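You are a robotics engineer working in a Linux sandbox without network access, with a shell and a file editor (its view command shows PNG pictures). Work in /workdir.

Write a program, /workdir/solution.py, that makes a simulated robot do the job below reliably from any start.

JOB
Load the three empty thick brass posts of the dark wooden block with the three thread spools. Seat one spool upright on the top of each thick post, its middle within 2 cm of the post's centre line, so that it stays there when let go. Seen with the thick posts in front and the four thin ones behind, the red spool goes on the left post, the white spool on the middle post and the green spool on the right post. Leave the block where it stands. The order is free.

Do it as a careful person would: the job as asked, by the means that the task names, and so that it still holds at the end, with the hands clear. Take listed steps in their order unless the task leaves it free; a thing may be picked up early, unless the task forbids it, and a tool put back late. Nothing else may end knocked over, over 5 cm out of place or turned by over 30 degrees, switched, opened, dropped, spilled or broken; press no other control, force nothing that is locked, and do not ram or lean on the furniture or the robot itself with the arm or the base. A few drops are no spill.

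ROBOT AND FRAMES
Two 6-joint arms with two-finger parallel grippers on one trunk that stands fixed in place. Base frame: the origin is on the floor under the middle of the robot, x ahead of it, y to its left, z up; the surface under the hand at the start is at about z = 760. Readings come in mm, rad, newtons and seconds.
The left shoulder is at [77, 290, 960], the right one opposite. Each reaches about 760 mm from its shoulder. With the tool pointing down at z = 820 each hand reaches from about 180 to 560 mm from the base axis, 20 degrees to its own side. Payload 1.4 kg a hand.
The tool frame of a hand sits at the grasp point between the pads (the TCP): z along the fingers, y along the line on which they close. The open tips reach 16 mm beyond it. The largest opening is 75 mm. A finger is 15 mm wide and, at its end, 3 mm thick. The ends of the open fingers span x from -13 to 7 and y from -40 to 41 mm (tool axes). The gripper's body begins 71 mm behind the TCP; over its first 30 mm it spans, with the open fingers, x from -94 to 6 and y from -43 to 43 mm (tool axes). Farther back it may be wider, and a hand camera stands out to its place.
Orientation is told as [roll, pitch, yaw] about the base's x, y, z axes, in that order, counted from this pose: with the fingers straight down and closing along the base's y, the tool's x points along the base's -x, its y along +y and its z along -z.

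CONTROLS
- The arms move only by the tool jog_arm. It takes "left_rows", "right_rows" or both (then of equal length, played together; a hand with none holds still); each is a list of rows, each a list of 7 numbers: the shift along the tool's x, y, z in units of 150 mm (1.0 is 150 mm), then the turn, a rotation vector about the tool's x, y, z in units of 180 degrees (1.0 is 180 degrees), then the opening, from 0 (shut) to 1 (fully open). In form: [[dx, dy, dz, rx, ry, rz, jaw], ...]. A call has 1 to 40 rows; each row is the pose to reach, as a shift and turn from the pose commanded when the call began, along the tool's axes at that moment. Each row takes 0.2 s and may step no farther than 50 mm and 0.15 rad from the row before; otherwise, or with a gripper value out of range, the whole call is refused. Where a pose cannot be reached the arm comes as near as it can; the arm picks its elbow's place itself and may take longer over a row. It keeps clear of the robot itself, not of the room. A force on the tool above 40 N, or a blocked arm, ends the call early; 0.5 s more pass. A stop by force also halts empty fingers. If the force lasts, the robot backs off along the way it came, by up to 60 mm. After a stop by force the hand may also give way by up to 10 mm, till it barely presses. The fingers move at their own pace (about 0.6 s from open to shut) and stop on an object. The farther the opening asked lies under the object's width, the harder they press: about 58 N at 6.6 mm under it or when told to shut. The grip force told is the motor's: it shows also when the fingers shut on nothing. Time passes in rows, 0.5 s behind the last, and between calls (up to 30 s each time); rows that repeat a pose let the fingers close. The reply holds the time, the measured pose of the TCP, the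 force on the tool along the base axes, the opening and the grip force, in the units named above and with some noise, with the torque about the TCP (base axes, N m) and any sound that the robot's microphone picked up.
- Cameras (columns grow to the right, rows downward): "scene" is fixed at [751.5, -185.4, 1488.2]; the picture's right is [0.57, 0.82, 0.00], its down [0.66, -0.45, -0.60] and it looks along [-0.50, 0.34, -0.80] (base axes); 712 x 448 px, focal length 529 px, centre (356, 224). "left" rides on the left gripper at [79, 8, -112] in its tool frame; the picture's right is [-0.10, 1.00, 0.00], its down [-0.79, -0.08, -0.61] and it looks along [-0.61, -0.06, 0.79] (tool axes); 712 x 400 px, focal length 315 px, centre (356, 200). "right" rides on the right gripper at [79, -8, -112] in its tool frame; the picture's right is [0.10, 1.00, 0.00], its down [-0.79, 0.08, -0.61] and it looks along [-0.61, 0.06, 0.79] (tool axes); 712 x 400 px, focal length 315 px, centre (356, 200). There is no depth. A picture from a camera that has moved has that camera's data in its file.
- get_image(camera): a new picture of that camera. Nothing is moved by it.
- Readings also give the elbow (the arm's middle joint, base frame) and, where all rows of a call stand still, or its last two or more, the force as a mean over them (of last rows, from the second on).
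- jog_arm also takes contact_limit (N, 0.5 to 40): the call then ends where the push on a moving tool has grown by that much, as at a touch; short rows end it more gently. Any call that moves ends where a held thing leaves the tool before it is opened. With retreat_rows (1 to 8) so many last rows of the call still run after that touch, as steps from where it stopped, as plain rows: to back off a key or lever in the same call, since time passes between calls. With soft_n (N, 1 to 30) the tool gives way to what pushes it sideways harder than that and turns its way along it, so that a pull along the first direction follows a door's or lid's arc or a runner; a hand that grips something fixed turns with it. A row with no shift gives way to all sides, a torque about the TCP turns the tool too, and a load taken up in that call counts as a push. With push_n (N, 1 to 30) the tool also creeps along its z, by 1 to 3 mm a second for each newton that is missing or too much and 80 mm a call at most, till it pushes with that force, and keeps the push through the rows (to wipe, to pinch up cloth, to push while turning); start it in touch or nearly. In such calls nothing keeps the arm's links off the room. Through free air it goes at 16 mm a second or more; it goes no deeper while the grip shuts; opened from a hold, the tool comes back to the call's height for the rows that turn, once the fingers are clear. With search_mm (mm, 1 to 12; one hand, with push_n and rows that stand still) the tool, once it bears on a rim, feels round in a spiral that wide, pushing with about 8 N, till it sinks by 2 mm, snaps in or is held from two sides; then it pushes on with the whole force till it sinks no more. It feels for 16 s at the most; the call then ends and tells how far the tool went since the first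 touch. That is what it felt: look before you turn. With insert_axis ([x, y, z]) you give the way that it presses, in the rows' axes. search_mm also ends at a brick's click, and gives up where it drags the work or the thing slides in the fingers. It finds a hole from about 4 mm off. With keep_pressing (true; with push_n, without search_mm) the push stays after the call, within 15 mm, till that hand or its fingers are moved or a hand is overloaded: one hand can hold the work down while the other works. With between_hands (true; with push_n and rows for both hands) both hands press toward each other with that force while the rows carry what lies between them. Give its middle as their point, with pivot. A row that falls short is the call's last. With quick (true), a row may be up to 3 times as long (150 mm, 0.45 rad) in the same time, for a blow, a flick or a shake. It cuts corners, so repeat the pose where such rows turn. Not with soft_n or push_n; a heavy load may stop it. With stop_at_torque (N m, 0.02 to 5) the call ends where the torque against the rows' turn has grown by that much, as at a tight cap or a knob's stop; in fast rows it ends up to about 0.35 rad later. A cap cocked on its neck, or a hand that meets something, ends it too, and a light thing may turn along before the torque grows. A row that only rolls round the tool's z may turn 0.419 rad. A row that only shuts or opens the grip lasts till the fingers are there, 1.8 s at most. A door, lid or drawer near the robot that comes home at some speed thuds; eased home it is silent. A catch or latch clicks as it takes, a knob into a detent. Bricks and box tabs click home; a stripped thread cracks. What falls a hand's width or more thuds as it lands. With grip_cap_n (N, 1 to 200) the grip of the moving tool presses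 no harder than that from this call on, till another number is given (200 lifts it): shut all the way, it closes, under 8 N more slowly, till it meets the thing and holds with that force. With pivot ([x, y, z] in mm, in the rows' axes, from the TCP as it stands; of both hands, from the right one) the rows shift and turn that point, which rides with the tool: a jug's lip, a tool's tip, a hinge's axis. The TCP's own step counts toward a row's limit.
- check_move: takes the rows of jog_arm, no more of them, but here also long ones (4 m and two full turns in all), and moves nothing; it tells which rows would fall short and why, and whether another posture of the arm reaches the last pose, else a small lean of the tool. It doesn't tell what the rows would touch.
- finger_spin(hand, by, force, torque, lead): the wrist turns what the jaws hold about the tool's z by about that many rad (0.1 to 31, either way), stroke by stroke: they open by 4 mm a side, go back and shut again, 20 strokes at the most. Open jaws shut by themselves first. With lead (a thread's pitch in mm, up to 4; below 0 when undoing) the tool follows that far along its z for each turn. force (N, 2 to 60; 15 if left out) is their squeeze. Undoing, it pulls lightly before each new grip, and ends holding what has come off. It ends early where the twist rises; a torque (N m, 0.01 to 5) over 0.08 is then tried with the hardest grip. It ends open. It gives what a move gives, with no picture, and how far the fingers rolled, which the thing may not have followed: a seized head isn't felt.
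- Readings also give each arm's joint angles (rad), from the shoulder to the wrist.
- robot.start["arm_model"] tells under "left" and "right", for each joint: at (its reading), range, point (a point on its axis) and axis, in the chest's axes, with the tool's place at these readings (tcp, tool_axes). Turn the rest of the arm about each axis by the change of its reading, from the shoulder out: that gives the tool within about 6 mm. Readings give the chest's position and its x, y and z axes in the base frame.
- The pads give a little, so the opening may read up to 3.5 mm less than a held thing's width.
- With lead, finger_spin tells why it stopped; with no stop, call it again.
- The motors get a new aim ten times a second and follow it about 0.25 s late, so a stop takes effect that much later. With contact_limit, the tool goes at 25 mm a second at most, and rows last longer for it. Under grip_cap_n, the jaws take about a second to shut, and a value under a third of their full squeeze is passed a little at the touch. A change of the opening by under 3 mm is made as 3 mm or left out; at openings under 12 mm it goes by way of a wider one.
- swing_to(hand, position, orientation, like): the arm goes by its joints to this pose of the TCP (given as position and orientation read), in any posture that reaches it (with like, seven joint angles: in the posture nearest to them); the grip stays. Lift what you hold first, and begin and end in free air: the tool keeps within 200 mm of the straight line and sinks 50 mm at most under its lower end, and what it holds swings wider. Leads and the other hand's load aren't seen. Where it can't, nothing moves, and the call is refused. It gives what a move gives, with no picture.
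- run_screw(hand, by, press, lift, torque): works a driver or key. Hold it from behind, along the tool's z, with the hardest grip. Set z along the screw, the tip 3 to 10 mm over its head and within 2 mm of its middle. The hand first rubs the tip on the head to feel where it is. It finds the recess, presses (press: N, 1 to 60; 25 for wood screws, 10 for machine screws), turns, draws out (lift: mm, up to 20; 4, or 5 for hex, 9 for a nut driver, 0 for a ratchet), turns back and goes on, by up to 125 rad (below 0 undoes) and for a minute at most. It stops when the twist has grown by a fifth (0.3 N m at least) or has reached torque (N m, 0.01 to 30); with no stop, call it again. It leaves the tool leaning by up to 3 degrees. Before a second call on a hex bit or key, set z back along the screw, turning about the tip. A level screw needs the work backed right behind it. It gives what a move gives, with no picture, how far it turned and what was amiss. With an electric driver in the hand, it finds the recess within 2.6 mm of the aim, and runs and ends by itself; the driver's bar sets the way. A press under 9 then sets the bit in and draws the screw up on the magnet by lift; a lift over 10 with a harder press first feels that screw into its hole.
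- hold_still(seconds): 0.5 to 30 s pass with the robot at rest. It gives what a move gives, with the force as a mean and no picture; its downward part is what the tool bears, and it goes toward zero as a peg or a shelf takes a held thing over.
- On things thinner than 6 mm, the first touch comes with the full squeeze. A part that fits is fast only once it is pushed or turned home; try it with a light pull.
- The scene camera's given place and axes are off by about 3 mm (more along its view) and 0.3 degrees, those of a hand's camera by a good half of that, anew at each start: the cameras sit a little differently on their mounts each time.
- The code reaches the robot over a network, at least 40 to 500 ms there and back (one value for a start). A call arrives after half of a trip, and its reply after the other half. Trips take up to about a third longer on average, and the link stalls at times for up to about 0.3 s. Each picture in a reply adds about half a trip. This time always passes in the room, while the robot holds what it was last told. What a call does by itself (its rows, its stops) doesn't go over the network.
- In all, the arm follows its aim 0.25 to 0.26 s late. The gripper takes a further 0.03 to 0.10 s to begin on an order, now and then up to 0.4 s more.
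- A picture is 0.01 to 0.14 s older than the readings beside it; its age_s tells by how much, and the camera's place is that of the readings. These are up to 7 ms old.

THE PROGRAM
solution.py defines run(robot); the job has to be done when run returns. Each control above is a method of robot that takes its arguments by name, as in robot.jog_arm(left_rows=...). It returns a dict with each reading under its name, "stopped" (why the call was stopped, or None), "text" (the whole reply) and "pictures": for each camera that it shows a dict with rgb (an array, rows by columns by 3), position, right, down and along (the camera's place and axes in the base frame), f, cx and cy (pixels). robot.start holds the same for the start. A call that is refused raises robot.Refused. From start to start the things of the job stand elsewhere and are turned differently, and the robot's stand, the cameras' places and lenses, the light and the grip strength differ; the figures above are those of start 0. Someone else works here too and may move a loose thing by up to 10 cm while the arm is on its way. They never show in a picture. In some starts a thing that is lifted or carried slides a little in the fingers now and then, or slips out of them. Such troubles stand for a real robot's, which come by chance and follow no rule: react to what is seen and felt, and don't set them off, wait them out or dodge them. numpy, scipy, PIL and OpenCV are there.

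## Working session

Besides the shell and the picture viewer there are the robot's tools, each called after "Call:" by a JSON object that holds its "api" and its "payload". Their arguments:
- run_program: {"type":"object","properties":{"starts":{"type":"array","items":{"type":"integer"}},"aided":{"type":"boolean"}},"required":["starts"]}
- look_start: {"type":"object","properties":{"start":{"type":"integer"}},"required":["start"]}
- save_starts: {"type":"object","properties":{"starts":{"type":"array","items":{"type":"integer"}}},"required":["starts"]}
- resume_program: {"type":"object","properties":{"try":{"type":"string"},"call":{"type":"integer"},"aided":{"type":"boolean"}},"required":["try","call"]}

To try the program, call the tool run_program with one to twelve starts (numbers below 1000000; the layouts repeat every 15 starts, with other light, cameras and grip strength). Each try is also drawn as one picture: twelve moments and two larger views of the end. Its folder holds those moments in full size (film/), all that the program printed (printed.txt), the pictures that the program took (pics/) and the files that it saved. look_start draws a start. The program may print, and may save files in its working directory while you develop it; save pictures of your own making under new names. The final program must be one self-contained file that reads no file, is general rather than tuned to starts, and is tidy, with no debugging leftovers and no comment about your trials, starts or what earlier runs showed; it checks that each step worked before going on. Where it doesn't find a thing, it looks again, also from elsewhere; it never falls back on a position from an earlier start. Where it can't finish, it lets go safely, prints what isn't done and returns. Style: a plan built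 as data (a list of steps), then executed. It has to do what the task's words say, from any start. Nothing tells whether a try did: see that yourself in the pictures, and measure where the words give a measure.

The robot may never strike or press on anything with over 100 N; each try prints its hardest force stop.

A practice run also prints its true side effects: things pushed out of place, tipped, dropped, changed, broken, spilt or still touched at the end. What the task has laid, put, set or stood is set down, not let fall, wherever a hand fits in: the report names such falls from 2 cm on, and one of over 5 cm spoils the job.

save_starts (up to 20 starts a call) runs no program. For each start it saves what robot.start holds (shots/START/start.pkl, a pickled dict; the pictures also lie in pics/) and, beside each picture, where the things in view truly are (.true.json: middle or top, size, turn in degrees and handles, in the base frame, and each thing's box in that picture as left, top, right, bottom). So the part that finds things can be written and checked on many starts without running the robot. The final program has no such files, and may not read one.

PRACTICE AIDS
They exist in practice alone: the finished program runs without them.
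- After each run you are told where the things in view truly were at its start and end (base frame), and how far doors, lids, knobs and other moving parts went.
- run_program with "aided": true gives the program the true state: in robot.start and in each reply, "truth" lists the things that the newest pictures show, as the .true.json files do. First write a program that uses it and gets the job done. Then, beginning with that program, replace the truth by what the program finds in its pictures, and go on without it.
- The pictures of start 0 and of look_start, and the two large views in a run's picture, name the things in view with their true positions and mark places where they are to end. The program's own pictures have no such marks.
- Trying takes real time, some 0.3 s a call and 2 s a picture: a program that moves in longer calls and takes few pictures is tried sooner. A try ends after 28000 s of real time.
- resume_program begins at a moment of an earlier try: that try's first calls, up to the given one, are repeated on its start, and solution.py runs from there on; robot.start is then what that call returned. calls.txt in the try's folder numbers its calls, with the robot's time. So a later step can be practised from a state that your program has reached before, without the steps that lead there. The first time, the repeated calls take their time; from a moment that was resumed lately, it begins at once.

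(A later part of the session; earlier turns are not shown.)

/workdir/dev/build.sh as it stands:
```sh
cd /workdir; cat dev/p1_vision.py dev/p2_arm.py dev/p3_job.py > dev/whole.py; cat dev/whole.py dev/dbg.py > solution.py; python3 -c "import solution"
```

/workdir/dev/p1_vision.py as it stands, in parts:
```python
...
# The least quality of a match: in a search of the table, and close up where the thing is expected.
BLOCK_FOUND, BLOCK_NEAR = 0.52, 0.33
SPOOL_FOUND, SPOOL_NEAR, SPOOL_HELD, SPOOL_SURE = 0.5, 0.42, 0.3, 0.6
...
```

```bash
cd /workdir; cat dev/p3_job.py
```

```text
# ---------------------------------------------------------------- grips

TILT = 35 * DEG             # gives the reach, and lets the hand's camera see under the spool
FLATTEST = 43 * DEG         # any flatter, and that camera comes near the table
SAFE_LEAN = 20 * DEG        # let go with this lean, a spool drops back on its foot
TRAVEL_Z = TABLE_Z + 150
TRUNK_FRONT, TRUNK_TOP = 185.0, 880.0
CLUTTER_HEIGHT = 35.0
RELEASE_OPENING, EMPTY_WIDTH = 48.0, 19.0
HOVER_GAP, HOVER_BACK = 30.0, 20.0
SPOOL_HULL = np.vstack([rim(UP * z, SPOOL_RADIUS, ANY_CHANGE, 12)[:, :3] for z in (0, 21, SPOOL_HEIGHT)])
LYING = frame(UP * SPOOL_RADIUS, turn((0, np.pi / 2, 0)))

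# A hold is the tool's pose in the frame of the spool. Only the first one can seat it. The second
# leans backwards over a lying spool, so that it can be stood up; the others only bring it elsewhere.
HOLD = frame(UP * 27, hand_axes(0, TILT))
LYING_HOLDS = [frame((-7, 0, MIDDLE[2] - 7 * np.tan(tilt)), hand_axes(0, np.pi / 2 + tilt))
               for tilt in (-30 * DEG, 0.0, 30 * DEG)]

Grip = namedtuple("Grip", "arm spool hold opening")


def direction(heading):
    return np.array([np.cos(heading), np.sin(heading), 0.0])


def wrapped(angle):
    return (angle + np.pi) % (2 * np.pi) - np.pi


def spun(pose, x):
    """The pose turned about its own z axis so that its x axis points as near as it can to this one."""
    return frame_along(pose[:3, 3], pose[:3, 2], x)


def lifted(pose, height):
    return frame(UP * height) @ pose


def stands(spool):
    return abs(spool[2, 2]) > 0.7


def approach(tool):
    """The pose from which the hand looks at a spool before it comes down round it."""
    return lifted(tool, 25) @ frame((0, 0, -45))


def strain(arm, *poses):
    """A cost that grows as the poses come near the end of the arm's reach; infinite beyond it."""
    room = min(arm.room(pose) for pose in poses)
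    return 6 * max(0.6 - room, 0) if room > 0 else np.inf


def cheapest(options, complaint):
    cost, choice = min(options, key=lambda option: option[0], default=(np.inf, None))
    if cost == np.inf:
        raise Setback(complaint)
    return choice


# ---------------------------------------------------------------- the job

class Job:
    def __init__(self, robot):
        self.robot = robot
        self.arms = [Arm(robot, "left"), Arm(robot, "right")]
        self.block = None       # the block's pose
        self.spools = {}        # the poses of the spools that are not in a hand
        self.seated = set()
        self.in_sight = set()   # the spools that the scene camera has found
        self.clutter = None     # a map of where the table isn't bare
        self.holder = None      # the arm that holds a spool,
        self.held_colour = None
        self.held = None        # and that spool's pose in the tool's frame

    # ---- what is in the way

    def things(self, but=None):
        found = [(SPOOL[colour], pose) for colour, pose in self.spools.items() if colour != but]
        return found + ([(BLOCK, self.block)] if self.block is not None else [])

    def hull(self, tool, opening):
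        load = [apply(self.held, SPOOL_HULL)] if self.holder else []
        return apply(tool, np.vstack(fingers(opening) + [HOUSING] + load))

    def clearance(self, tool, opening, but=None):
        """The least distance of the hand, and of what it holds, from the other things and the trunk."""
        points = self.hull(tool, opening)
        trunk = np.hypot(np.maximum(points[:, 0] - TRUNK_FRONT, 0), np.maximum(points[:, 2] - TRUNK_TOP, 0))
        return min([trunk.min()] + [distance_to(shape, pose, points) for shape, pose in self.things(but)])

    def cluttered(self, points):
        """How much of the table isn't bare under those of the points that come near it."""
        low = points[points[:, 2] < TABLE_Z + CLUTTER_HEIGHT]
        cells = np.clip((low[:, :2] - np.array(WORK_AREA)[:, 0]) / MAP_CELL, 0, np.array(self.clutter.shape) - 1)
        return self.clutter[tuple(cells.astype(int).T)].max(initial=0)

    def travel(self, arm, goal, level=TRAVEL_Z):
        """Rise, cross over and come down, as low as the things on the way allow."""
        level = max(level, min(goal[2, 3], arm.aim[2, 3]))
        for rise in (0, 20, 40, 70):
            start, end = (lifted(pose, max(level + rise - pose[2, 3], 0)) for pose in (arm.aim, goal))
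            way = between(start, end, 15)
            if all(self.clearance(frame(-arm.error[3:]) @ pose, arm.width) > 14 for pose in way[1:]):
                break
        if any(arm.solve(pose) is None for pose in way[::2] + [goal]):
            raise Setback(f"the {arm.side} arm can't get there")
        stops = [arm.aim, start, end, goal]
        arm.move(*([b for a, b in zip(stops, stops[1:]) if not np.allclose(a, b)] or [goal]))

    def park(self, arm):
        rest = frame((260, 290 * arm.sign, 980), hand_axes(-25 * DEG * arm.sign, 20 * DEG))
        if np.linalg.norm(arm.pose[:3, 3] - rest[:3, 3]) > 25:
            self.travel(arm, rest)

    # ---- looking

    def scene(self):
        view = View(self.robot.get_image(camera="scene")["pictures"]["scene"], SCENE_ERROR)
        _, rgb, valid = view.from_above(5.0)
        self.clutter = cv2.blur((1 - woodiness(rgb) * valid).astype(np.float32), (13, 13))
        return view

    def views(self):
        """Pictures of the table: two by the scene camera, then by the hands from several sides."""
        yield self.scene()
        yield self.scene()
        for x, y, heading, tilt in ((310, 70, -10, 0), (420, 60, -10, 25), (470, 190, -75, 15), (330, 260, 0, 10)):
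            for arm in self.arms:
                self.travel(arm, frame((x, y * arm.sign, 930), hand_axes(heading * DEG * arm.sign, tilt * DEG)))
                view = arm.look()
                self.park(arm)
                yield view

    def survey(self, _=None):
        """With the hands out of the way, find the block and the spools anew."""
        for arm in self.arms:
            self.park(arm)
        last_block, last_seated = self.block, self.seated
        self.block, self.spools, self.seated, self.in_sight = None, {}, set(), set()
        for view in self.views():
            if self.block is None:
                self.block = find_block(view, last_block, last_seated)
            if self.block is not None:
                for colour in POST.keys() - self.spools.keys():
                    others = [(SPOOL[c], on_post(self.block, c)) for c in last_seated - {colour}]
                    if is_seated(view, self.block, colour, colour in last_seated, others):
                        self.spools[colour] = on_post(self.block, colour)
                        self.seated.add(colour)
                self.spools.update(find_spools(view, POST.keys() - self.spools.keys(), self.things()))
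            if view.error is SCENE_ERROR:
                self.in_sight = set(self.spools)
            self.note("survey", view=view)
            if len(self.spools) == len(POST):
                break
        if self.block is None:
            self.block, self.seated = last_block, last_seated
            self.spools = {colour: on_post(last_block, colour) for colour in last_seated}
            raise Setback("the block is not to be seen")
        if last_seated - self.seated:
            raise Setback("a spool has left its post")

    def check_hold(self):
        """Measure how the spool lies in the fingers. Returns the picture, or None if it doesn't tell."""
        arm, shape = self.holder, SPOOL[self.held_colour]
        if arm.width < EMPTY_WIDTH:
            raise Setback(f"the {self.held_colour} spool slipped out")
        view = arm.look()
        blind, view.blind = view.blind, np.zeros_like(view.blind)
        guess = arm.pose @ self.held
        match = view.locate(shape, guess, spread(4, 4, 3, 4), 8)
        change = difference(match.pose, guess, MIDDLE)
        if match.quality < SPOOL_SURE or np.any(np.abs(change) > spread(3, 3, 3, 3)):
            starts = [displaced(guess, np.r_[arm.pose[:3, 1] * angle, 0, 0, 0], MIDDLE)
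                      for angle in np.arange(-40, 41, 10) * DEG]
            other = view.locate(shape, guess, spread(20, 20, 5, 8), 18, starts=starts, fits=4)
            match = other if other.quality > match.quality + 0.04 else match
        self.note("hold", match=match, view=view)
        if match.quality < SPOOL_HELD:
            return None
        change = difference(spun(match.pose, guess[:3, 0]), guess, MIDDLE)
        slid = np.any(np.abs(change) > spread(2, 2, 2, 1.5))
        self.held = inverse(arm.pose) @ displaced(guess, change * (1.0 if slid else 0.5), MIDDLE)
        view.blind = blind
        return view

    # ---- choosing how to grip and where to let go

    def seat_options(self, arm, colour, hold=HOLD):
        """The headings with which this arm could seat the spool, each with its cost."""
        post = on_post(self.block, colour)
        neighbours = [self.spools[other] for other in self.seated - {colour}]
        for aside in np.arange(-100, 101, 5) * DEG:
            heading = arm.bearing(post[:3, 3]) + aside
            spool = spun(post, direction(heading))
            if any(x < 0 and abs(y) < 35 for x, y, _ in (apply(inverse(spool), n[:3, 3]) for n in neighbours)):
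                continue
            tool = spool @ hold
            jaws = apply(tool, np.vstack(fingers(2 * SPOOL_RADIUS) + fingers(RELEASE_OPENING)))
            clear = min([self.clearance(tool, opening, colour) + 5 for opening in (2 * SPOOL_RADIUS, RELEASE_OPENING)] +
                        [distance_to(SPOOL[colour], neighbour, jaws) for neighbour in neighbours])
            if clear > 4:
                yield max(11 - clear, 0) + 2 * abs(aside) + strain(arm, tool, lifted(tool, HOVER_GAP + 10)), heading

    def grip_options(self, colour, arm, spool, hold):
        """The ways to take a spool with this hold, each with its cost."""
        tool = spool @ hold
        cost = strain(arm, tool, approach(tool))
        others = [apply(inverse(spool), pose[:3, 3]) for other, pose in self.spools.items() if other != colour]
        cost += 8 * any(stands(spool) and -120 < x < 0 and abs(y) < 30 for x, y, _ in others)
        for extra, opening in ((0, 64.0), (3, 50.0), (8, 40.0)) if cost < np.inf else ():
            clear = min(self.clearance(pose, opening, colour) for pose in (tool, approach(tool)))
            if clear > 2:
                clutter = self.cluttered(apply(tool, HOUSING))
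                yield cost + extra + max(18 - clear, 0) + 15 * clutter, Grip(arm, spool, hold, opening)

    def grips(self, colour, to_seat):
        """All ways to take a spool, or only those after which the same hand can seat it."""
        spool = self.spools[colour]
        for arm in self.arms:
            if stands(spool):
                bearing = arm.bearing(spool[:3, 3])
                seats = self.seat_options(arm, colour) if to_seat else [(0, bearing)]
                later, wanted = min(seats, default=(np.inf, 0))
                for heading in bearing + np.arange(-100, 101, 10) * DEG if later < np.inf else ():
                    for cost, grip in self.grip_options(colour, arm, spun(spool, direction(heading)), HOLD):
                        yield cost + later + 2 * abs(wrapped(heading - wanted)), grip
            elif not to_seat:
                for axis in (spool[:3, 2], -spool[:3, 2]):
                    lying = frame_along(apply(spool, MIDDLE) - axis * MIDDLE[2], axis, -UP)
                    for hold in LYING_HOLDS:
                        for cost, grip in self.grip_options(colour, arm, lying, hold):
                            yield cost + 15 * (hold is not LYING_HOLDS[0]), grip

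    def rest_options(self):
        """Free places for the held spool, with their costs: standing if it can be stood up from this hold."""
        arm, hold = self.holder, inverse(self.held)
        lean = max(np.arctan2(hold[0, 2], -hold[2, 2]) - FLATTEST, 0)
        upright = lean < SAFE_LEAN
        rest = frame(UP * SPOOL_RADIUS * np.sin(lean), turn((0, lean, 0))) if upright else LYING
        for x in np.arange(290, 451, 32):
            for y in np.arange(-160, 161, 32):
                place = np.array([x, y, TABLE_Z])
                around = place + rim(0, 25, ANY_CHANGE, 8)[:, :3]
                space = min([60] + [distance_to(shape, pose, place[None] + 20 * UP) for shape, pose in self.things()])
                cost = 60 * self.cluttered(np.vstack([around, place])) + (60 - space) + np.hypot(x - 370, y) / 20
                for aside in np.array([0, -35, 35] if upright else [0, -45, 45, -90, 90]) * DEG if space > 35 else ():
                    spool = frame(place, turn(UP * (arm.bearing(place) + aside))) @ rest
                    yield cost + abs(aside), spool, [spool @ hold] + ([] if upright else [spool @ LYING_HOLDS[0]])

    # ---- the steps

    def pick_to_seat(self, colour):
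        self.pick(colour, True)

    def pick(self, colour, to_seat=False):
        if colour not in self.spools:
            raise Setback(f"the {colour} spool is not to be seen")
        arm, true, hold, opening = cheapest(self.grips(colour, to_seat), f"no hand gets at the {colour} spool")
        spool, arm.opening = arm.apparent(true), opening
        self.travel(arm, approach(spool @ hold))
        view = self.scene()
        for other, pose in self.spools.items():
            if other != colour and other in self.in_sight and stands(pose) and is_gone(view, pose):
                raise Setback(f"the {other} spool is no longer where it was")
        freedom, distance = np.maximum(HAND_ERROR, spread(0, 10, 0, 0)), 24
        for height in (24, 0, 0, 0, 0, 0):
            view = arm.look()
            match = view.locate(SPOOL[colour], spool, freedom, distance)
            self.note("pick", match=match, view=view, colour=colour, hold=hold, arm=arm, true=true)
            if match.quality < SPOOL_NEAR or (height and spool_colour(view, match.pose) != colour):
                raise Setback(f"the {colour} spool is no longer where it was")
            spool, freedom, distance = spun(match.pose, true[:3, 0]), spread(1.5, 3, 3, 3), 8
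            if np.all(np.abs(apply(inverse(spool), arm.pose[:3, 3]) - hold[:3, 3]) < (2.5, 1.8, 2.5)):
                break
            arm.creep(lifted(spool @ hold, height), spread(2, 3, 2, 4) if height else spread(1.5, 3, 0.9, 1.5))
        else:
            raise Setback(f"the hand doesn't settle at the {colour} spool")
        arm.error = difference(spool, true)
        self.holder, self.held_colour, self.held = arm, colour, inverse(arm.pose) @ spool
        del self.spools[colour]
        self.seated.discard(colour)
        arm.grip(0.0)
        if not EMPTY_WIDTH < arm.width < 2 * SPOOL_RADIUS + 4:
            self.holder = None
            arm.grip(opening)
            raise Setback(f"the fingers missed the {colour} spool")
        arm.move(lifted(arm.pose, 30), pace=12)
        self.check_hold()

    def let_go(self):
        arm, self.holder = self.holder, None
        arm.grip(RELEASE_OPENING)
        self.note("released")
        arm.move(arm.pose @ frame((0, 0, -50)), pace=10)

    def put_down(self, colour):
        arm = self.holder
        block = find_block(self.scene(), self.block, self.seated)
        if block is not None:
            self.block = block
            self.spools.update({seated: on_post(block, seated) for seated in self.seated})
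        options = sorted(self.rest_options(), key=lambda option: option[0])[:60]
        spool = cheapest([(cost + strain(arm, *tools) + 2 * max(25 - self.clearance(tools[0], RELEASE_OPENING), 0) +
                           20 * self.cluttered(apply(tools[0], HOUSING)), spool) for cost, spool, tools in options],
                         f"there is no free place for the {colour} spool")
        hover = lifted(arm.apparent(spool) @ inverse(self.held), 25)
        self.travel(arm, hover, hover[2, 3])
        self.check_hold()
        arm.creep(lifted(arm.apparent(spool) @ inverse(self.held), 12), spread(2, 5, 4, 2.5))
        arm.touch_down(7.0)
        self.note("put", text=str(spool[:3, 3]))
        self.let_go()

    def seat(self, colour):
        arm = self.holder
        heading = cheapest(self.seat_options(arm, colour, inverse(self.held)), f"the {colour} spool's post is out of reach")
        block = displaced(self.block, arm.error, apply(inverse(self.block), on_post(self.block, colour)[:3, 3]))

        def seating_pose():
            return spun(on_post(block, colour), direction(heading)) @ inverse(self.held)

        hover = frame(UP * HOVER_GAP - direction(heading) * HOVER_BACK) @ seating_pose()
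        self.travel(arm, hover, hover[2, 3])
        first, stage = block, "hovering"
        for _ in range(16):
            view = self.check_hold()
            if view is None or np.any(np.abs(difference(inverse(self.held), HOLD)) > spread(10, 10, 9, 9)):
                raise Setback(f"the {colour} spool has slid too far in the fingers")
            others = [(SPOOL[colour], arm.pose @ self.held)] + [(SPOOL[c], on_post(block, c)) for c in self.seated]
            if stage == "hovering":
                match = view.locate(BLOCK, first, HAND_ERROR, 24, others, fits=5)
                first = match.pose
            else:
                match = view.locate(BLOCK, first, spread(0.5, 0.5, 2, 1.5), 6, others)
            if match.quality < BLOCK_NEAR:
                raise Setback("the block is no longer where it was")
            block = match.pose
            spool = inverse(on_post(block, colour)) @ arm.pose @ self.held
            self.note("seat", match=match, spool=spool, gap=stage, view=view, others=others)
            height, upright = spool[2, 3], angle_between(spool[:3, 2], UP) < 3.5 * DEG
            off = np.hypot(*difference(arm.above(seating_pose(), height), arm.pose, self.held[:3, 3])[3:5])
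            if stage == "down" and off < 2.0 and height < 2.5 and upright:
                break
            if stage != "hovering" and off < 1.2 and height < 8 and upright:
                stage = "down"
                arm.sink(max(height, 0) + 1.0)
                continue
            if stage == "down":
                arm.sink(-4.0)
            gap, tolerance = (12, spread(2, 4, 1.5, 3)) if stage == "hovering" or off > 5 else (5, spread(1.8, 4, 0.6, 1.8))
            stage = "aligning"
            arm.creep(arm.above(seating_pose(), gap), tolerance, self.held[:3, 3])
        else:
            raise Setback(f"the {colour} spool doesn't settle over its post")
        self.let_go()
        view = arm.look()
        self.note("after", view=view)
        if not is_seated(view, block, colour, expected=True):
            raise Setback(f"the {colour} spool didn't stay on its post")
        self.spools[colour] = on_post(self.block, colour)
        self.seated.add(colour)

    def free_hand(self, _=None):
        """After a setback, set down what is still held."""
        if self.holder and self.holder.width > EMPTY_WIDTH:
            self.put_down(self.held_colour)
        self.holder = None

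    def note(self, *a, **k):
        pass


# ---------------------------------------------------------------- the plan

Step = namedtuple("Step", "action colour", defaults=[None])
MOST_PLANS = 20


def make_plan(job):
    """The steps that are left, as far as they can be foreseen from where things are now."""
    def shift(colour):
        return [Step(Job.pick, colour), Step(Job.put_down, colour), Step(Job.survey)]

    # The fingers don't fit between two seated spools, so the middle one goes first.
    loose = [colour for colour in ("white", "red", "green") if colour not in job.seated]
    if loose == ["white"] and "white" in job.spools:
        return shift("green")
    plan = []
    for colour in (colour for colour in loose if colour in job.spools):
        if not any(cost < np.inf for cost, _ in job.grips(colour, to_seat=True)):
            return plan + shift(colour)
        plan += [Step(Job.pick_to_seat, colour), Step(Job.seat, colour), Step(Job.survey)]
    return plan


def run(robot):
    job = Job(robot)
    plan = [Step(Job.survey)]
    for _ in range(MOST_PLANS):
        try:
            for step in plan:
                step.action(job, step.colour)
            plan = make_plan(job)
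        except (Setback, robot.Refused) as setback:
            print(f"Setback: {setback}.")
            plan = [Step(Job.free_hand), Step(Job.survey)]
        if not plan:
            break
    missing = [colour for colour in POST if colour not in job.seated]
    print(f"Not seated: {', '.join(missing)}." if missing else "All three spools are seated.")
```

```bash
cd /workdir; sed -i 's/^BLOCK_FOUND, BLOCK_NEAR = 0.52, 0.33/BLOCK_FOUND, BLOCK_NEAR = 0.56, 0.33/' dev/p1_vision.py; sh dev/build.sh; ls runs | tail -5
```

```text
010_start2
010_start4
010_start6
010_start7
010_start8
```

Call:
{"api": "run_program", "payload": {"starts": [9,10,12,13,14], "aided": true}}

```text
start 9: the program ran to its end; ended at 123 s after 84 calls; force stops 0; side effects: none; picture: runs/011_start9/film.png
truly, at the start (base frame, mm): thread spool middle [397.0, -10.0, 781.0], turned 146.0 degrees; stick pin stand middle [502.0, -88.0, 780.0], turned -90.0 degrees; thread spool middle [380.0, -128.0, 781.0], turned -74.0 degrees; thread spool middle [369.0, -188.0, 781.0], turned -154.0 degrees; spray bottle middle [450.0, 490.0, 895.0], turned 60.0 degrees; sponge middle [400.0, 350.0, 776.0]; glass bead middle [513.0, -202.0, 768.0], turned -90.0 degrees; glass bead middle [514.0, -220.0, 770.0], turned 11.0 degrees; glass bead middle [512.0, -233.0, 768.0], turned -90.0 degrees; glass bead middle [523.0, -210.0, 770.0], turned 69.0 degrees; glass bead middle [531.0, -198.0, 768.0], turned -90.0 degrees; bead dish middle [525.0, -225.0, 770.0], turned -90.0 degrees; glass bead middle [534.0, -217.0, 768.0], turned -90.0 degrees; glass bead middle [527.0, -252.0, 770.0], turned -55.0 degrees; glass bead middle [531.0, -239.0, 768.0], turned -90.0 degrees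; glass bead middle [542.0, -204.0, 768.0], turned -90.0 degrees
truly, at the end (base frame, mm): thread spool middle [491.0, -46.0, 817.0], turned 145.0 degrees; stick pin stand middle [502.0, -88.0, 780.0], turned -90.0 degrees; thread spool middle [491.0, -89.0, 817.0], turned -52.0 degrees; thread spool middle [491.0, -130.0, 817.0], turned -153.0 degrees; spray bottle trigger middle [432.0, 458.0, 985.0], turned to -0.0 degrees (shut 0.0, open 20.0); sponge middle [400.0, 350.0, 776.0]; spray bottle middle [450.0, 490.0, 895.0], turned 60.0 degrees; glass bead middle [512.0, -233.0, 768.0], turned -90.0 degrees; glass bead middle [514.0, -220.0, 770.0], turned 11.0 degrees; glass bead middle [513.0, -202.0, 768.0], turned -90.0 degrees; glass bead middle [527.0, -252.0, 770.0], turned -55.0 degrees; glass bead middle [523.0, -210.0, 770.0], turned 69.0 degrees; bead dish middle [525.0, -225.0, 770.0], turned -90.0 degrees; glass bead middle [531.0, -239.0, 768.0], turned -90.0 degrees; glass bead middle [534.0, -217.0, 768.0], turned -90.0 degrees; rubber stamp middle [495.0, 121.0, 774.0], turned -87.0 degrees
truly, parts that move: spray bottle trigger turns from 0 (shut) to 20 (open) degrees: -0 at the start, -0 to -0 on the way, -0 at the end
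All three spools are seated.

start 10: the program ran to its end; ended at 112 s after 91 calls; force stops 0; side effects: none; picture: runs/011_start10/film.png
truly, at the start (base frame, mm): thread spool middle [377.0, -13.0, 781.0], turned 57.0 degrees; stick pin stand middle [502.0, -88.0, 780.0], turned -90.0 degrees; thread spool middle [406.0, -85.0, 781.0], turned 66.0 degrees; thread spool middle [415.0, -195.0, 781.0], turned -164.0 degrees; rubber stamp middle [495.0, 121.0, 774.0], turned -87.0 degrees; rubber stamp middle [499.0, 73.0, 774.0], turned -98.0 degrees; rubber stamp middle [495.0, 25.0, 774.0], turned -84.0 degrees; glass bead middle [513.0, -202.0, 768.0], turned -90.0 degrees; glass bead middle [514.0, -220.0, 770.0], turned 11.0 degrees; glass bead middle [512.0, -233.0, 768.0], turned -90.0 degrees; glass bead middle [523.0, -210.0, 770.0], turned 69.0 degrees; glass bead middle [531.0, -198.0, 768.0], turned -90.0 degrees; bead dish middle [525.0, -225.0, 770.0], turned -90.0 degrees; glass bead middle [534.0, -217.0, 768.0], turned -90.0 degrees; glass bead middle [527.0, -252.0, 770.0], turned -55.0 degrees; glass bead middle [531.0, -239.0, 768.0], turned -90.0 degrees
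truly, at the end (base frame, mm): thread spool middle [492.0, -45.0, 817.0], turned 54.0 degrees; stick pin stand middle [502.0, -88.0, 780.0], turned -90.0 degrees; thread spool middle [493.0, -89.0, 817.0], turned 60.0 degrees; thread spool middle [491.0, -130.0, 817.0], turned -154.0 degrees; spray bottle trigger middle [432.0, 458.0, 985.0], turned to -0.0 degrees (shut 0.0, open 20.0); sponge middle [400.0, 350.0, 776.0]; spray bottle middle [450.0, 490.0, 895.0], turned 60.0 degrees; glass bead middle [512.0, -233.0, 768.0], turned -90.0 degrees; glass bead middle [514.0, -220.0, 770.0], turned 11.0 degrees; glass bead middle [513.0, -202.0, 768.0], turned -90.0 degrees; glass bead middle [527.0, -252.0, 770.0], turned -55.0 degrees; glass bead middle [523.0, -210.0, 770.0], turned 69.0 degrees; bead dish middle [525.0, -225.0, 770.0], turned -90.0 degrees; glass bead middle [531.0, -239.0, 768.0], turned -90.0 degrees; glass bead middle [534.0, -217.0, 768.0], turned -90.0 degrees; glass bead middle [531.0, -198.0, 768.0], turned -90.0 degrees
truly, parts that move: spray bottle trigger turns from 0 (shut) to 20 (open) degrees: -0 at the start, -0 to -0 on the way, -0 at the end
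All three spools are seated.

start 12: the program ran to its end; ended at 146 s after 103 calls; force stops 0; side effects: none; picture: runs/011_start12/film.png
truly, at the start (base frame, mm): thread spool middle [386.0, -2.0, 781.0], turned 176.0 degrees; stick pin stand middle [502.0, -88.0, 780.0], turned -90.0 degrees; thread spool middle [407.0, -83.0, 781.0], turned 23.0 degrees; thread spool middle [393.0, -152.0, 781.0], turned -118.0 degrees; rubber stamp middle [495.0, 121.0, 774.0], turned -87.0 degrees; rubber stamp middle [499.0, 73.0, 774.0], turned -98.0 degrees; rubber stamp middle [495.0, 25.0, 774.0], turned -84.0 degrees; glass bead middle [513.0, -202.0, 768.0], turned -90.0 degrees; glass bead middle [514.0, -220.0, 770.0], turned 11.0 degrees; sponge middle [400.0, 350.0, 776.0]; glass bead middle [512.0, -233.0, 768.0], turned -90.0 degrees; glass bead middle [523.0, -210.0, 770.0], turned 69.0 degrees; glass bead middle [531.0, -198.0, 768.0], turned -90.0 degrees; bead dish middle [525.0, -225.0, 770.0], turned -90.0 degrees; glass bead middle [534.0, -217.0, 768.0], turned -90.0 degrees; glass bead middle [527.0, -252.0, 770.0], turned -55.0 degrees
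truly, at the end (base frame, mm): thread spool middle [491.0, -47.0, 817.0], turned 165.0 degrees; stick pin stand middle [502.0, -88.0, 780.0], turned -90.0 degrees; thread spool middle [491.0, -88.0, 817.0], turned 51.0 degrees; thread spool middle [491.0, -131.0, 817.0], turned -119.0 degrees; spray bottle trigger middle [432.0, 458.0, 985.0], turned to -0.0 degrees (shut 0.0, open 20.0); sponge middle [400.0, 350.0, 776.0]; spray bottle middle [450.0, 490.0, 895.0], turned 60.0 degrees; glass bead middle [512.0, -233.0, 768.0], turned -90.0 degrees; glass bead middle [514.0, -220.0, 770.0], turned 11.0 degrees; glass bead middle [513.0, -202.0, 768.0], turned -90.0 degrees; glass bead middle [527.0, -252.0, 770.0], turned -55.0 degrees; glass bead middle [523.0, -210.0, 770.0], turned 69.0 degrees; bead dish middle [525.0, -225.0, 770.0], turned -90.0 degrees; glass bead middle [531.0, -239.0, 768.0], turned -90.0 degrees; rubber stamp middle [495.0, 121.0, 774.0], turned -87.0 degrees; glass bead middle [534.0, -217.0, 768.0], turned -90.0 degrees
truly, parts that move: spray bottle trigger turns from 0 (shut) to 20 (open) degrees: -0 at the start, -0 to -0 on the way, -0 at the end
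Setback: the white spool is no longer where it was.
All three spools are seated.

start 13: the program ran to its end; ended at 116 s after 93 calls; force stops 0; side effects: none; picture: runs/011_start13/film.png
truly, at the start (base frame, mm): thread spool middle [422.0, 173.0, 781.0], turned 125.0 degrees; stick pin stand middle [552.0, 12.0, 780.0], turned -90.0 degrees; thread spool middle [448.0, 21.0, 781.0], turned -74.0 degrees; thread spool middle [425.0, -85.0, 781.0], turned -175.0 degrees; glass bead middle [563.0, -102.0, 768.0], turned -90.0 degrees; glass bead middle [564.0, -120.0, 770.0], turned 11.0 degrees; glass bead middle [562.0, -132.0, 768.0], turned -90.0 degrees; glass bead middle [573.0, -110.0, 770.0], turned 69.0 degrees; bead dish middle [575.0, -125.0, 770.0], turned -90.0 degrees; glass bead middle [581.0, -98.0, 768.0], turned -90.0 degrees; glass bead middle [577.0, -152.0, 770.0], turned -55.0 degrees; glass bead middle [581.0, -139.0, 768.0], turned -90.0 degrees; glass bead middle [584.0, -117.0, 768.0], turned -90.0 degrees; rubber stamp middle [545.0, 125.0, 774.0], turned -84.0 degrees; rubber stamp middle [549.0, 173.0, 774.0], turned -98.0 degrees; glass bead middle [592.0, -104.0, 768.0], turned -90.0 degrees
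truly, at the end (base frame, mm): thread spool middle [541.0, 54.0, 817.0], turned 122.0 degrees; stick pin stand middle [552.0, 12.0, 780.0], turned -90.0 degrees; thread spool middle [541.0, 12.0, 817.0], turned -70.0 degrees; thread spool middle [541.0, -30.0, 817.0], turned -171.0 degrees; sponge middle [450.0, 450.0, 776.0]; spray bottle trigger middle [482.0, 558.0, 985.0], turned to -0.0 degrees (shut 0.0, open 20.0); rubber stamp middle [545.0, 221.0, 774.0], turned -87.0 degrees; tassel chain middle [557.0, -356.0, 764.0], turned to 0.0 degrees (shut 0.0, open 75.0); tassel chain middle [561.0, -347.0, 764.0], turned to 0.0 degrees (shut 0.0, open 75.0); rubber stamp middle [549.0, 173.0, 774.0], turned -98.0 degrees; tassel chain middle [555.0, -376.0, 764.0], turned to 0.0 degrees (shut 0.0, open 75.0); tassel chain middle [559.0, -365.0, 764.0], turned to 0.0 degrees (shut 0.0, open 75.0); tassel chain middle [557.0, -385.0, 764.0], turned to 0.0 degrees (shut 0.0, open 75.0); tassel chain middle [555.0, -404.0, 764.0], turned to 0.0 degrees (shut 0.0, open 75.0); tassel chain middle [558.0, -395.0, 764.0], turned to 0.0 degrees (shut 0.0, open 75.0); clasp swivel middle [521.0, -471.0, 761.0], turned to 0.0 degrees (shut 0.0, open 360.0)
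truly, parts that move: tassel chain turns from 0 (shut) to 75 (open) degrees: 0 at the start, 0 to 0 on the way, 0 at the end; tassel chain turns from 0 (shut) to 75 (open) degrees: 0 at the start, 0 to 0 on the way, 0 at the end; tassel chain turns from 0 (shut) to 75 (open) degrees: 0 at the start, 0 to 0 on the way, 0 at the end; tassel chain turns from 0 (shut) to 75 (open) degrees: 0 at the start, 0 to 0 on the way, 0 at the end; tassel chain turns from 0 (shut) to 75 (open) degrees: 0 at the start, 0 to 0 on the way, 0 at the end; tassel chain turns from 0 (shut) to 75 (open) degrees: 0 at the start, 0 to 0 on the way, 0 at the end; tassel chain turns from 0 (shut) to 75 (open) degrees: 0 at the start, 0 to 0 on the way, 0 at the end; clasp swivel turns from 0 (shut) to 360 (open) degrees: 0 at the start, 0 to 0 on the way, 0 at the end
All three spools are seated.

start 14: the program ran to its end; ended at 133 s after 113 calls; force stops 0; side effects: none; picture: runs/011_start14/film.png
truly, at the start (base frame, mm): thread spool middle [417.0, 48.0, 781.0], turned -154.0 degrees; stick pin stand middle [552.0, -38.0, 780.0], turned -90.0 degrees; thread spool middle [433.0, -3.0, 781.0], turned 20.0 degrees; thread spool middle [443.0, -85.0, 781.0], turned 122.0 degrees; rubber stamp middle [549.0, 123.0, 774.0], turned -98.0 degrees; rubber stamp middle [545.0, 171.0, 774.0], turned -87.0 degrees; rubber stamp middle [545.0, 75.0, 774.0], turned -84.0 degrees; sponge middle [450.0, 400.0, 776.0]; glass bead middle [564.0, -170.0, 770.0], turned 11.0 degrees; glass bead middle [562.0, -183.0, 768.0], turned -90.0 degrees; glass bead middle [563.0, -152.0, 768.0], turned -90.0 degrees; glass bead middle [573.0, -160.0, 770.0], turned 69.0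 degrees; bead dish middle [575.0, -175.0, 770.0], turned -90.0 degrees; glass bead middle [577.0, -202.0, 770.0], turned -55.0 degrees; glass bead middle [581.0, -148.0, 768.0], turned -90.0 degrees; glass bead middle [581.0, -189.0, 768.0], turned -90.0 degrees
truly, at the end (base frame, mm): thread spool middle [542.0, 3.0, 817.0], turned -156.0 degrees; stick pin stand middle [552.0, -38.0, 780.0], turned -90.0 degrees; thread spool middle [540.0, -37.0, 817.0], turned -69.0 degrees; thread spool middle [541.0, -80.0, 817.0], turned 125.0 degrees; sponge middle [450.0, 400.0, 776.0]; spray bottle trigger middle [482.0, 508.0, 985.0], turned to -0.0 degrees (shut 0.0, open 20.0); spray bottle middle [500.0, 540.0, 895.0], turned 60.0 degrees; rubber stamp middle [545.0, 171.0, 774.0], turned -87.0 degrees; glass bead middle [562.0, -183.0, 768.0], turned -90.0 degrees; tassel chain middle [557.0, -406.0, 764.0], turned to 0.0 degrees (shut 0.0, open 75.0); tassel chain middle [561.0, -397.0, 764.0], turned to 0.0 degrees (shut 0.0, open 75.0); tassel chain middle [559.0, -415.0, 764.0], turned to 0.0 degrees (shut 0.0, open 75.0); glass bead middle [564.0, -170.0, 770.0], turned 11.0 degrees; tassel chain middle [555.0, -426.0, 764.0], turned to 0.0 degrees (shut 0.0, open 75.0); glass bead middle [577.0, -202.0, 770.0], turned -55.0 degrees; rubber stamp middle [549.0, 123.0, 774.0], turned -98.0 degrees
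truly, parts that move: tassel chain turns from 0 (shut) to 75 (open) degrees: 0 at the start, 0 to 0 on the way, 0 at the end; tassel chain turns from 0 (shut) to 75 (open) degrees: 0 at the start, 0 to 0 on the way, 0 at the end; tassel chain turns from 0 (shut) to 75 (open) degrees: 0 at the start, 0 to 0 on the way, 0 at the end; tassel chain turns from 0 (shut) to 75 (open) degrees: 0 at the start, 0 to 0 on the way, 0 at the end; tassel chain turns from 0 (shut) to 75 (open) degrees: 0 at the start, 0 to 0 on the way, 0 at the end; spray bottle trigger turns from 0 (shut) to 20 (open) degrees: -0 at the start, -0 to -0 on the way, -0 at the end
All three spools are seated.
```

View /workdir/runs/011_start14/film.png

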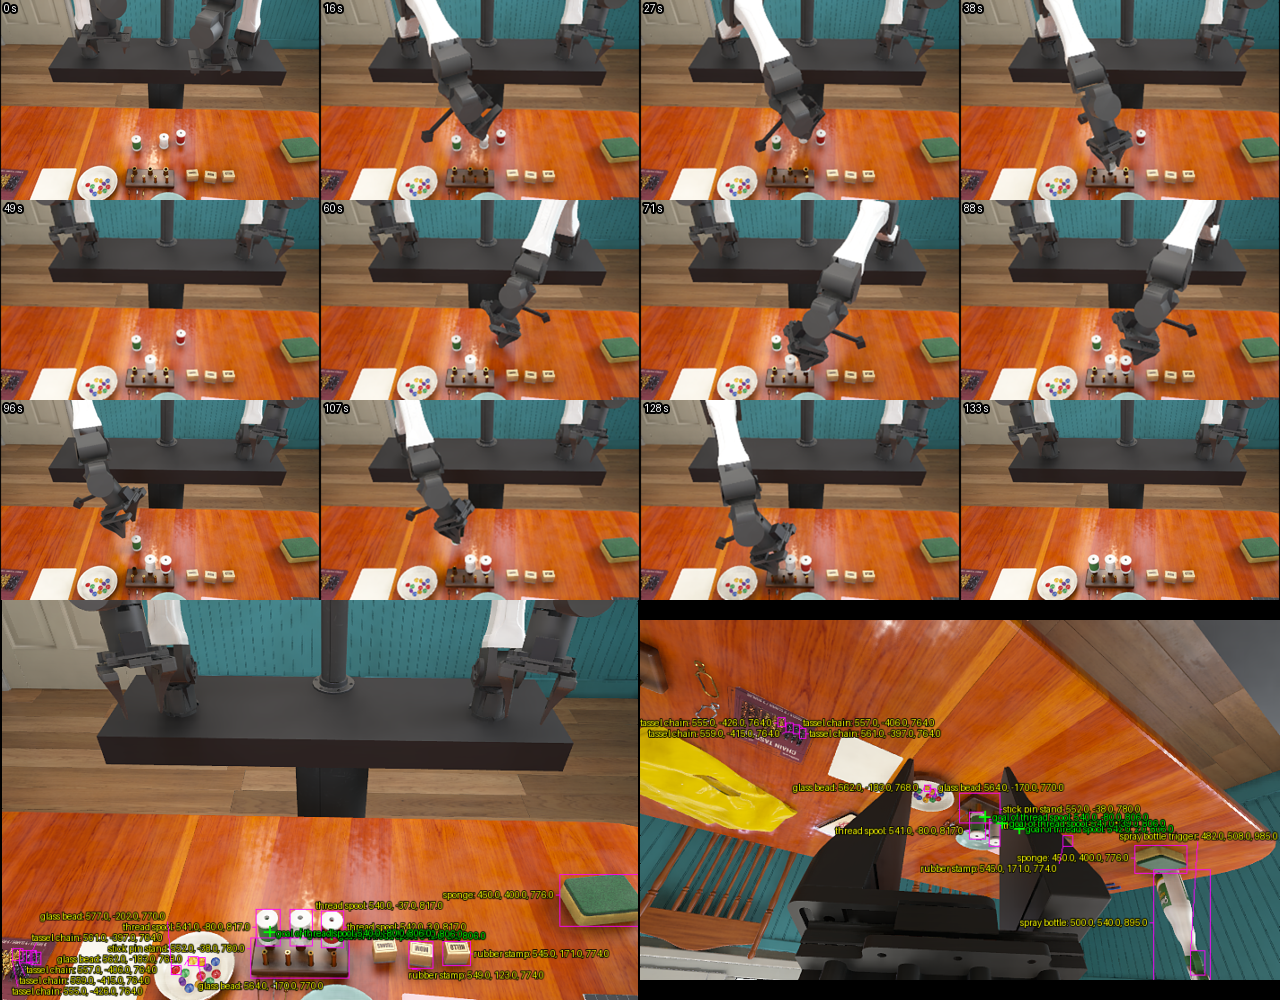

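```bash
cd /workdir; cat runs/011_start14/notes.txt | cut -c1-200; cat runs/011_start12/notes.txt | head -20 | cut -c1-200
```

```text
  3 t  3.7 survey bl[0.81, 0.46] sw0.22 sr0.22 sg0.13 wh0.91 re0.88 gr0.87 [] white[432.  -4. 781.] red[416.  47. 781.] green[442. -86. 781.] block [551.7 -39.7 760.1]
  6 t 16.3 pick q0.81 white=white [0.73, 0.65, 0.63] right miss [-31.2   1.1  61.5] err [-5.8  5.9  3.3]
  9 t 20.1 pick q0.78 white=white [0.77, 0.68, 0.66] right miss [ 2.8  0.7 21. ] err [-5.5  5.3  3.1]
 12 t 22.5 pick q0.75 white=white [0.73, 0.67, 0.66] right miss [ 2.7 -0.1  0. ] err [-4.3  3.2  2.6]
 14 t 23.6 pick q0.73 white=white [0.67, 0.65, 0.65] right miss [ 1.   0.8 -1.6] err [-3.9  2.7  3.1]
 17 t 27.1 hold q0.67 w24.7 mid [-0.4 -1.   2.5] lean [-0.4  1.2]
 19 t 32.2 hold q0.65 w24.7 mid [-1.2 -0.5  2.9] lean [-0.4  1. ]
 19 t 32.2 seat q0.60 hovering foot [-24.6 -12.1  38.2] lean [1.9 0.4] TRUE[-23.6 -11.7  38.4]t4
 23 t 36.4 hold q0.61 w24.7 mid [-1.3 -0.5  2.7] lean [-0.6  0.8]
 23 t 36.4 seat q0.56 aligning foot [ 1.5  2.9 11.4] lean [-0.5 -1.4] TRUE[ 2.4  3.3 11.4]t1
 28 t 40.3 hold q0.61 w24.7 mid [-1.3  0.1  2.5] lean [-0.3  1. ]
 28 t 40.3 seat q0.56 aligning foot [1.2 1.9 4.5] lean [-0.3 -0.8] TRUE[0.4 2.3 3.4]t1
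 30 t 41.5 hold q0.63 w24.7 mid [-1.1 -0.3  2.8] lean [-0.3  1.3]
 30 t 41.5 seat q0.55 down foot [-0.9  1.4  0.3] lean [ 0.2 -0.5] TRUE[-0.6  1.3  0.4]t2
 31 t 43.8 released
 33 t 45.5 after  [] red[416.  47. 781.] green[442. -86. 781.] block [551.7 -39.7 760.1] TRUE[-0.6  1.3 -0.6]t0
 35 t 49.3 survey sw0.81 la0.79 sr0.23 sg0.13 re0.88 gr0.87 ['w'] red[416.  47. 781.] green[442. -86. 781.] block [551.8 -39.7 760.1]
 38 t 53.8 pick q0.85 red=red [0.67, 0.15, 0.13] left miss [-33.4   4.2  63.3] err [-0.  -8.   0.2]
 41 t 57.7 pick q0.84 red=red [0.76, 0.17, 0.14] left miss [ 2.6 -1.  23.3] err [ 0.5 -7.  -0.2]
 43 t 59.5 pick q0.85 red=red [0.73, 0.16, 0.14] left miss [ 1.9 -0.7 -0.3] err [ 0.6 -5.3  0.3]
 46 t 63.1 hold q0.66 w24.7 mid [-1.7 -2.   0.6] lean [-1.4  0.3]
 48 t 65.8 hold q0.69 w24.7 mid [-2.2 -1.8  0.9] lean [-1.6  0.4]
 48 t 65.8 seat q0.68 hovering foot [-3.9 16.9 32.4] lean [ 0.  -0.2] TRUE[-3.6 17.3 31.4]t0
 52 t 69.6 hold q0.72 w24.7 mid [-2.  -2.2  1.4] lean [-1.5  0.4]
 52 t 69.6 seat q0.51 aligning foot [ 4.7 -0.2  9.7] lean [-0.9  0.9] TRUE[ 4.4  0.3 10.4]t1
 57 t 73.5 hold q0.64 w24.7 mid [-1.8 -2.3  0.5] lean [-1.4  0.3]
 57 t 73.5 seat q0.53 aligning foot [ 0.4 -1.4  3.4] lean [0.1 0.4] TRUE[ 0.4 -0.7  3.4]t1
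 59 t 74.8 hold q0.62 w24.7 mid [-1.9 -2.3  0.5] lean [-1.   0.3]
 59 t 74.8 seat q0.50 down foot [-1.1 -1.7  1.8] lean [ 0.6 -0.1] TRUE[-0.6  0.3  1.4]t1
 65 t 80.0 hold q0.62 w24.7 mid [-1.7 -2.   0.5] lean [-1.1  0.2]
 65 t 80.0 seat q0.55 aligning foot [ 0.5 -0.5  5.2] lean [ 0.3 -0.9] TRUE[1.4 0.3 5.4]t0
 67 t 81.7 hold q0.61 w24.7 mid [-0.9 -3.5 -0.5] lean [-0.8  0.6]
 67 t 81.7 seat q0.51 down foot [ 1.5 -1.1  2.9] lean [ 0.5 -1.4] TRUE[0.4 0.3 0.4]t1
 69 t 82.9 hold q0.63 w24.7 mid [-1.8 -1.7  0.4] lean [-1.5  0.4]
 69 t 82.9 seat q0.49 down foot [ 0.  -1.4 -0.4] lean [ 0.6 -1. ] TRUE[ 1.4 -0.7  0.4]t1
 70 t 85.8 released
 72 t 87.8 after  ['w'] green[442. -86. 781.] block [551.8 -39.7 760.1] TRUE[ 1.4 -0.7 -0.6]t0
 74 t 91.8 survey sr0.86 la0.77 sw0.68 sg0.13 gr0.87 ['w', 'r'] green[442. -86. 781.] block [551.9 -39.7 760.2]
 77 t 96.3 pick q0.82 green=green [0.2, 0.25, 0.1] right miss [-32.8  -0.3  63.5] err [-1.7 10.4  1. ]
 80 t100.2 pick q0.78 green=green [0.26, 0.33, 0.12] right miss [ 2.7  1.6 22.9] err [-1.9  8.9  0.6]
 83 t102.9 pick q0.69 green=green [0.22, 0.26, 0.1] right miss [ 1.9  2.3 -1.1] err [-0.1  6.8  0.8]
 85 t104.0 pick q0.66 green=green [0.21, 0.25, 0.09] right miss [ 0.4  0.1 -0.3] err [-0.2  6.8  1. ]
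 88 t107.4 hold q0.51 w24.8 mid [-1.5 -0.2  1. ] lean [ 0.  -0.1]
 90 t109.9 hold q0.51 w24.7 mid [-1.5 -0.7  0.8] lean [-0.8  0.6]
 90 t109.9 seat q0.53 hovering foot [ -5.  -16.7  31.2] lean [-0.6 -1.7] TRUE[ -4.6 -17.7  30.4]t1
 93 t113.2 hold q0.50 w24.7 mid [-1.9 -0.6  1. ] lean [0.  0.9]
 93 t113.2 seat q0.51 aligning foot [ 3.4  0.2 11.3] lean [-1.6  0. ] TRUE[ 3.4  0.3 11.4]t2
 98 t117.5 hold q0.52 w24.7 mid [-1.4 -0.8  0.7] lean [-0.2  1.2]
 98 t117.5 seat q0.39 aligning foot [-0.6  0.1  2.8] lean [-0.9  1.3] TRUE[-0.6  0.3  2.4]t3
101 t119.9 hold q0.46 w24.7 mid [-1.7 -0.3  0.6] lean [0.2 1.3]
101 t119.9 seat q0.43 aligning foot [0.1 2.2 4.9] lean [-0.6  0.2] TRUE[0.4 2.3 4.4]t1
106 t124.0 hold q0.49 w24.7 mid [-1.2 -0.6  0.6] lean [0.2 1.3]
106 t124.0 seat q0.44 aligning foot [0.4 0.1 2.4] lean [-0.4  0. ] TRUE[0.4 0.3 1.4]t1
108 t125.3 hold q0.50 w24.7 mid [-1.5 -0.7  0.8] lean [-0.3  1.1]
108 t125.3 seat q0.40 down foot [0.3 0.3 0.5] lean [-0.5 -0.2] TRUE[0.4 0.3 0.4]t1
109 t127.8 released
111 t129.6 after  ['w', 'r']  block [551.9 -39.7 760.2] TRUE[ 0.4  0.3 -0.6]t0
113 t133.3 survey sg0.86 la0.74 sw0.63 sr0.86 ['w', 'r', 'g']  block [552.  -39.8 760.3]
>>> All three spools are seated.
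cpu 24.1
  3 t  4.2 survey bl[0.69] sg0.11 sw0.07 sr0.09 gr0.88 wh0.89 re0.84 [] green[ 388. -151.  781.] white[402. -81. 782.] red[381.   0. 781.] block [498.2 -87.2 760.1]
  6 t 15.7 pick q0.16 white=None None left miss [-16.8 -22.8  74.2] err [ 12.2  25.2 -10.4]
>>> Setback: the white spool is no longer where it was.
  8 t 20.3 survey la0.67 sg0.1 sw0.13 sr0.2 gr0.88 wh0.87 re0.84 [] green[ 388. -151.  781.] white[450. -55. 782.] red[381.   0. 782.] block [498.5 -87.3 760.2]
 11 t 29.5 pick q0.83 white=white [0.71, 0.61, 0.57] right miss [-30.    3.5  66.1] err [ 2.7 -3.5 -3. ]
 14 t 33.6 pick q0.75 white=white [0.82, 0.72, 0.69] right miss [ 0.4  0.4 22.7] err [ 3.9 -2.5 -2.5]
 19 t 38.5 pick q0.52 white=white [0.88, 0.76, 0.74] right miss [ 1.1 -0.6 -0. ] err [ 4.5 -2.4 -2.1]
 22 t 42.5 hold q0.72 w25.2 mid [-1.5  0.5 -0.2] lean [-1.8  0.3]
 24 t 45.5 hold q0.64 w25.2 mid [-1.3  0.5  0.1] lean [-1.6  0.3]
 24 t 45.5 seat q0.67 hovering foot [-17.  -11.7  27.1] lean [-1.   0.2] TRUE[-17.6 -11.7  27.4]t1
 27 t 49.2 hold q0.68 w25.2 mid [-1.4  0.5  0.6] lean [-1.7  0.4]
 27 t 49.2 seat q0.66 aligning foot [ 4.7 -0.2 11.7] lean [-1.9 -0.7] TRUE[ 4.4 -0.7 11.4]t1
 30 t 51.9 hold q0.66 w25.2 mid [-1.2  0.7  0.1] lean [-1.7  0.3]
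 30 t 51.9 seat q0.66 aligning foot [1.3 0.7 4.9] lean [-1.  -0.4] TRUE[1.4 1.3 4.4]t0
 32 t 53.5 hold q0.70 w25.2 mid [-1.4  0.8  0.4] lean [-1.7  0.3]
 32 t 53.5 seat q0.68 down foot [-0.1  0.6  0.1] lean [-0.5 -0.2] TRUE[0.4 1.3 0.4]t1
 33 t 55.9 released
 35 t 57.8 after  [] green[ 388. -151.  781.] red[381.   0. 782.] block [498.5 -87.3 760.2] TRUE[ 0.4  0.3 -0.6]t0
 37 t 61.3 survey sw0.92 la0.64 sg0.1 sr0.09 gr0.88 re0.84 ['w'] green[ 388. -151.  781.] red[381.   0. 782.] block [498.4 -87.2 760.3]
 40 t 67.0 pick q0.69 red=red [0.89, 0.19, 0.16] left miss [-44.2   3.9  52.5] err [  2.7 -20.2  12.9]
```

```bash
cd /workdir; sed -i "s/^SABOTAGE = .*/SABOTAGE = [['white'], ['red'], ['green']][_RNG.integers(3)]/" dev/dbg.py; sh dev/build.sh
```

```text
(no output)
```

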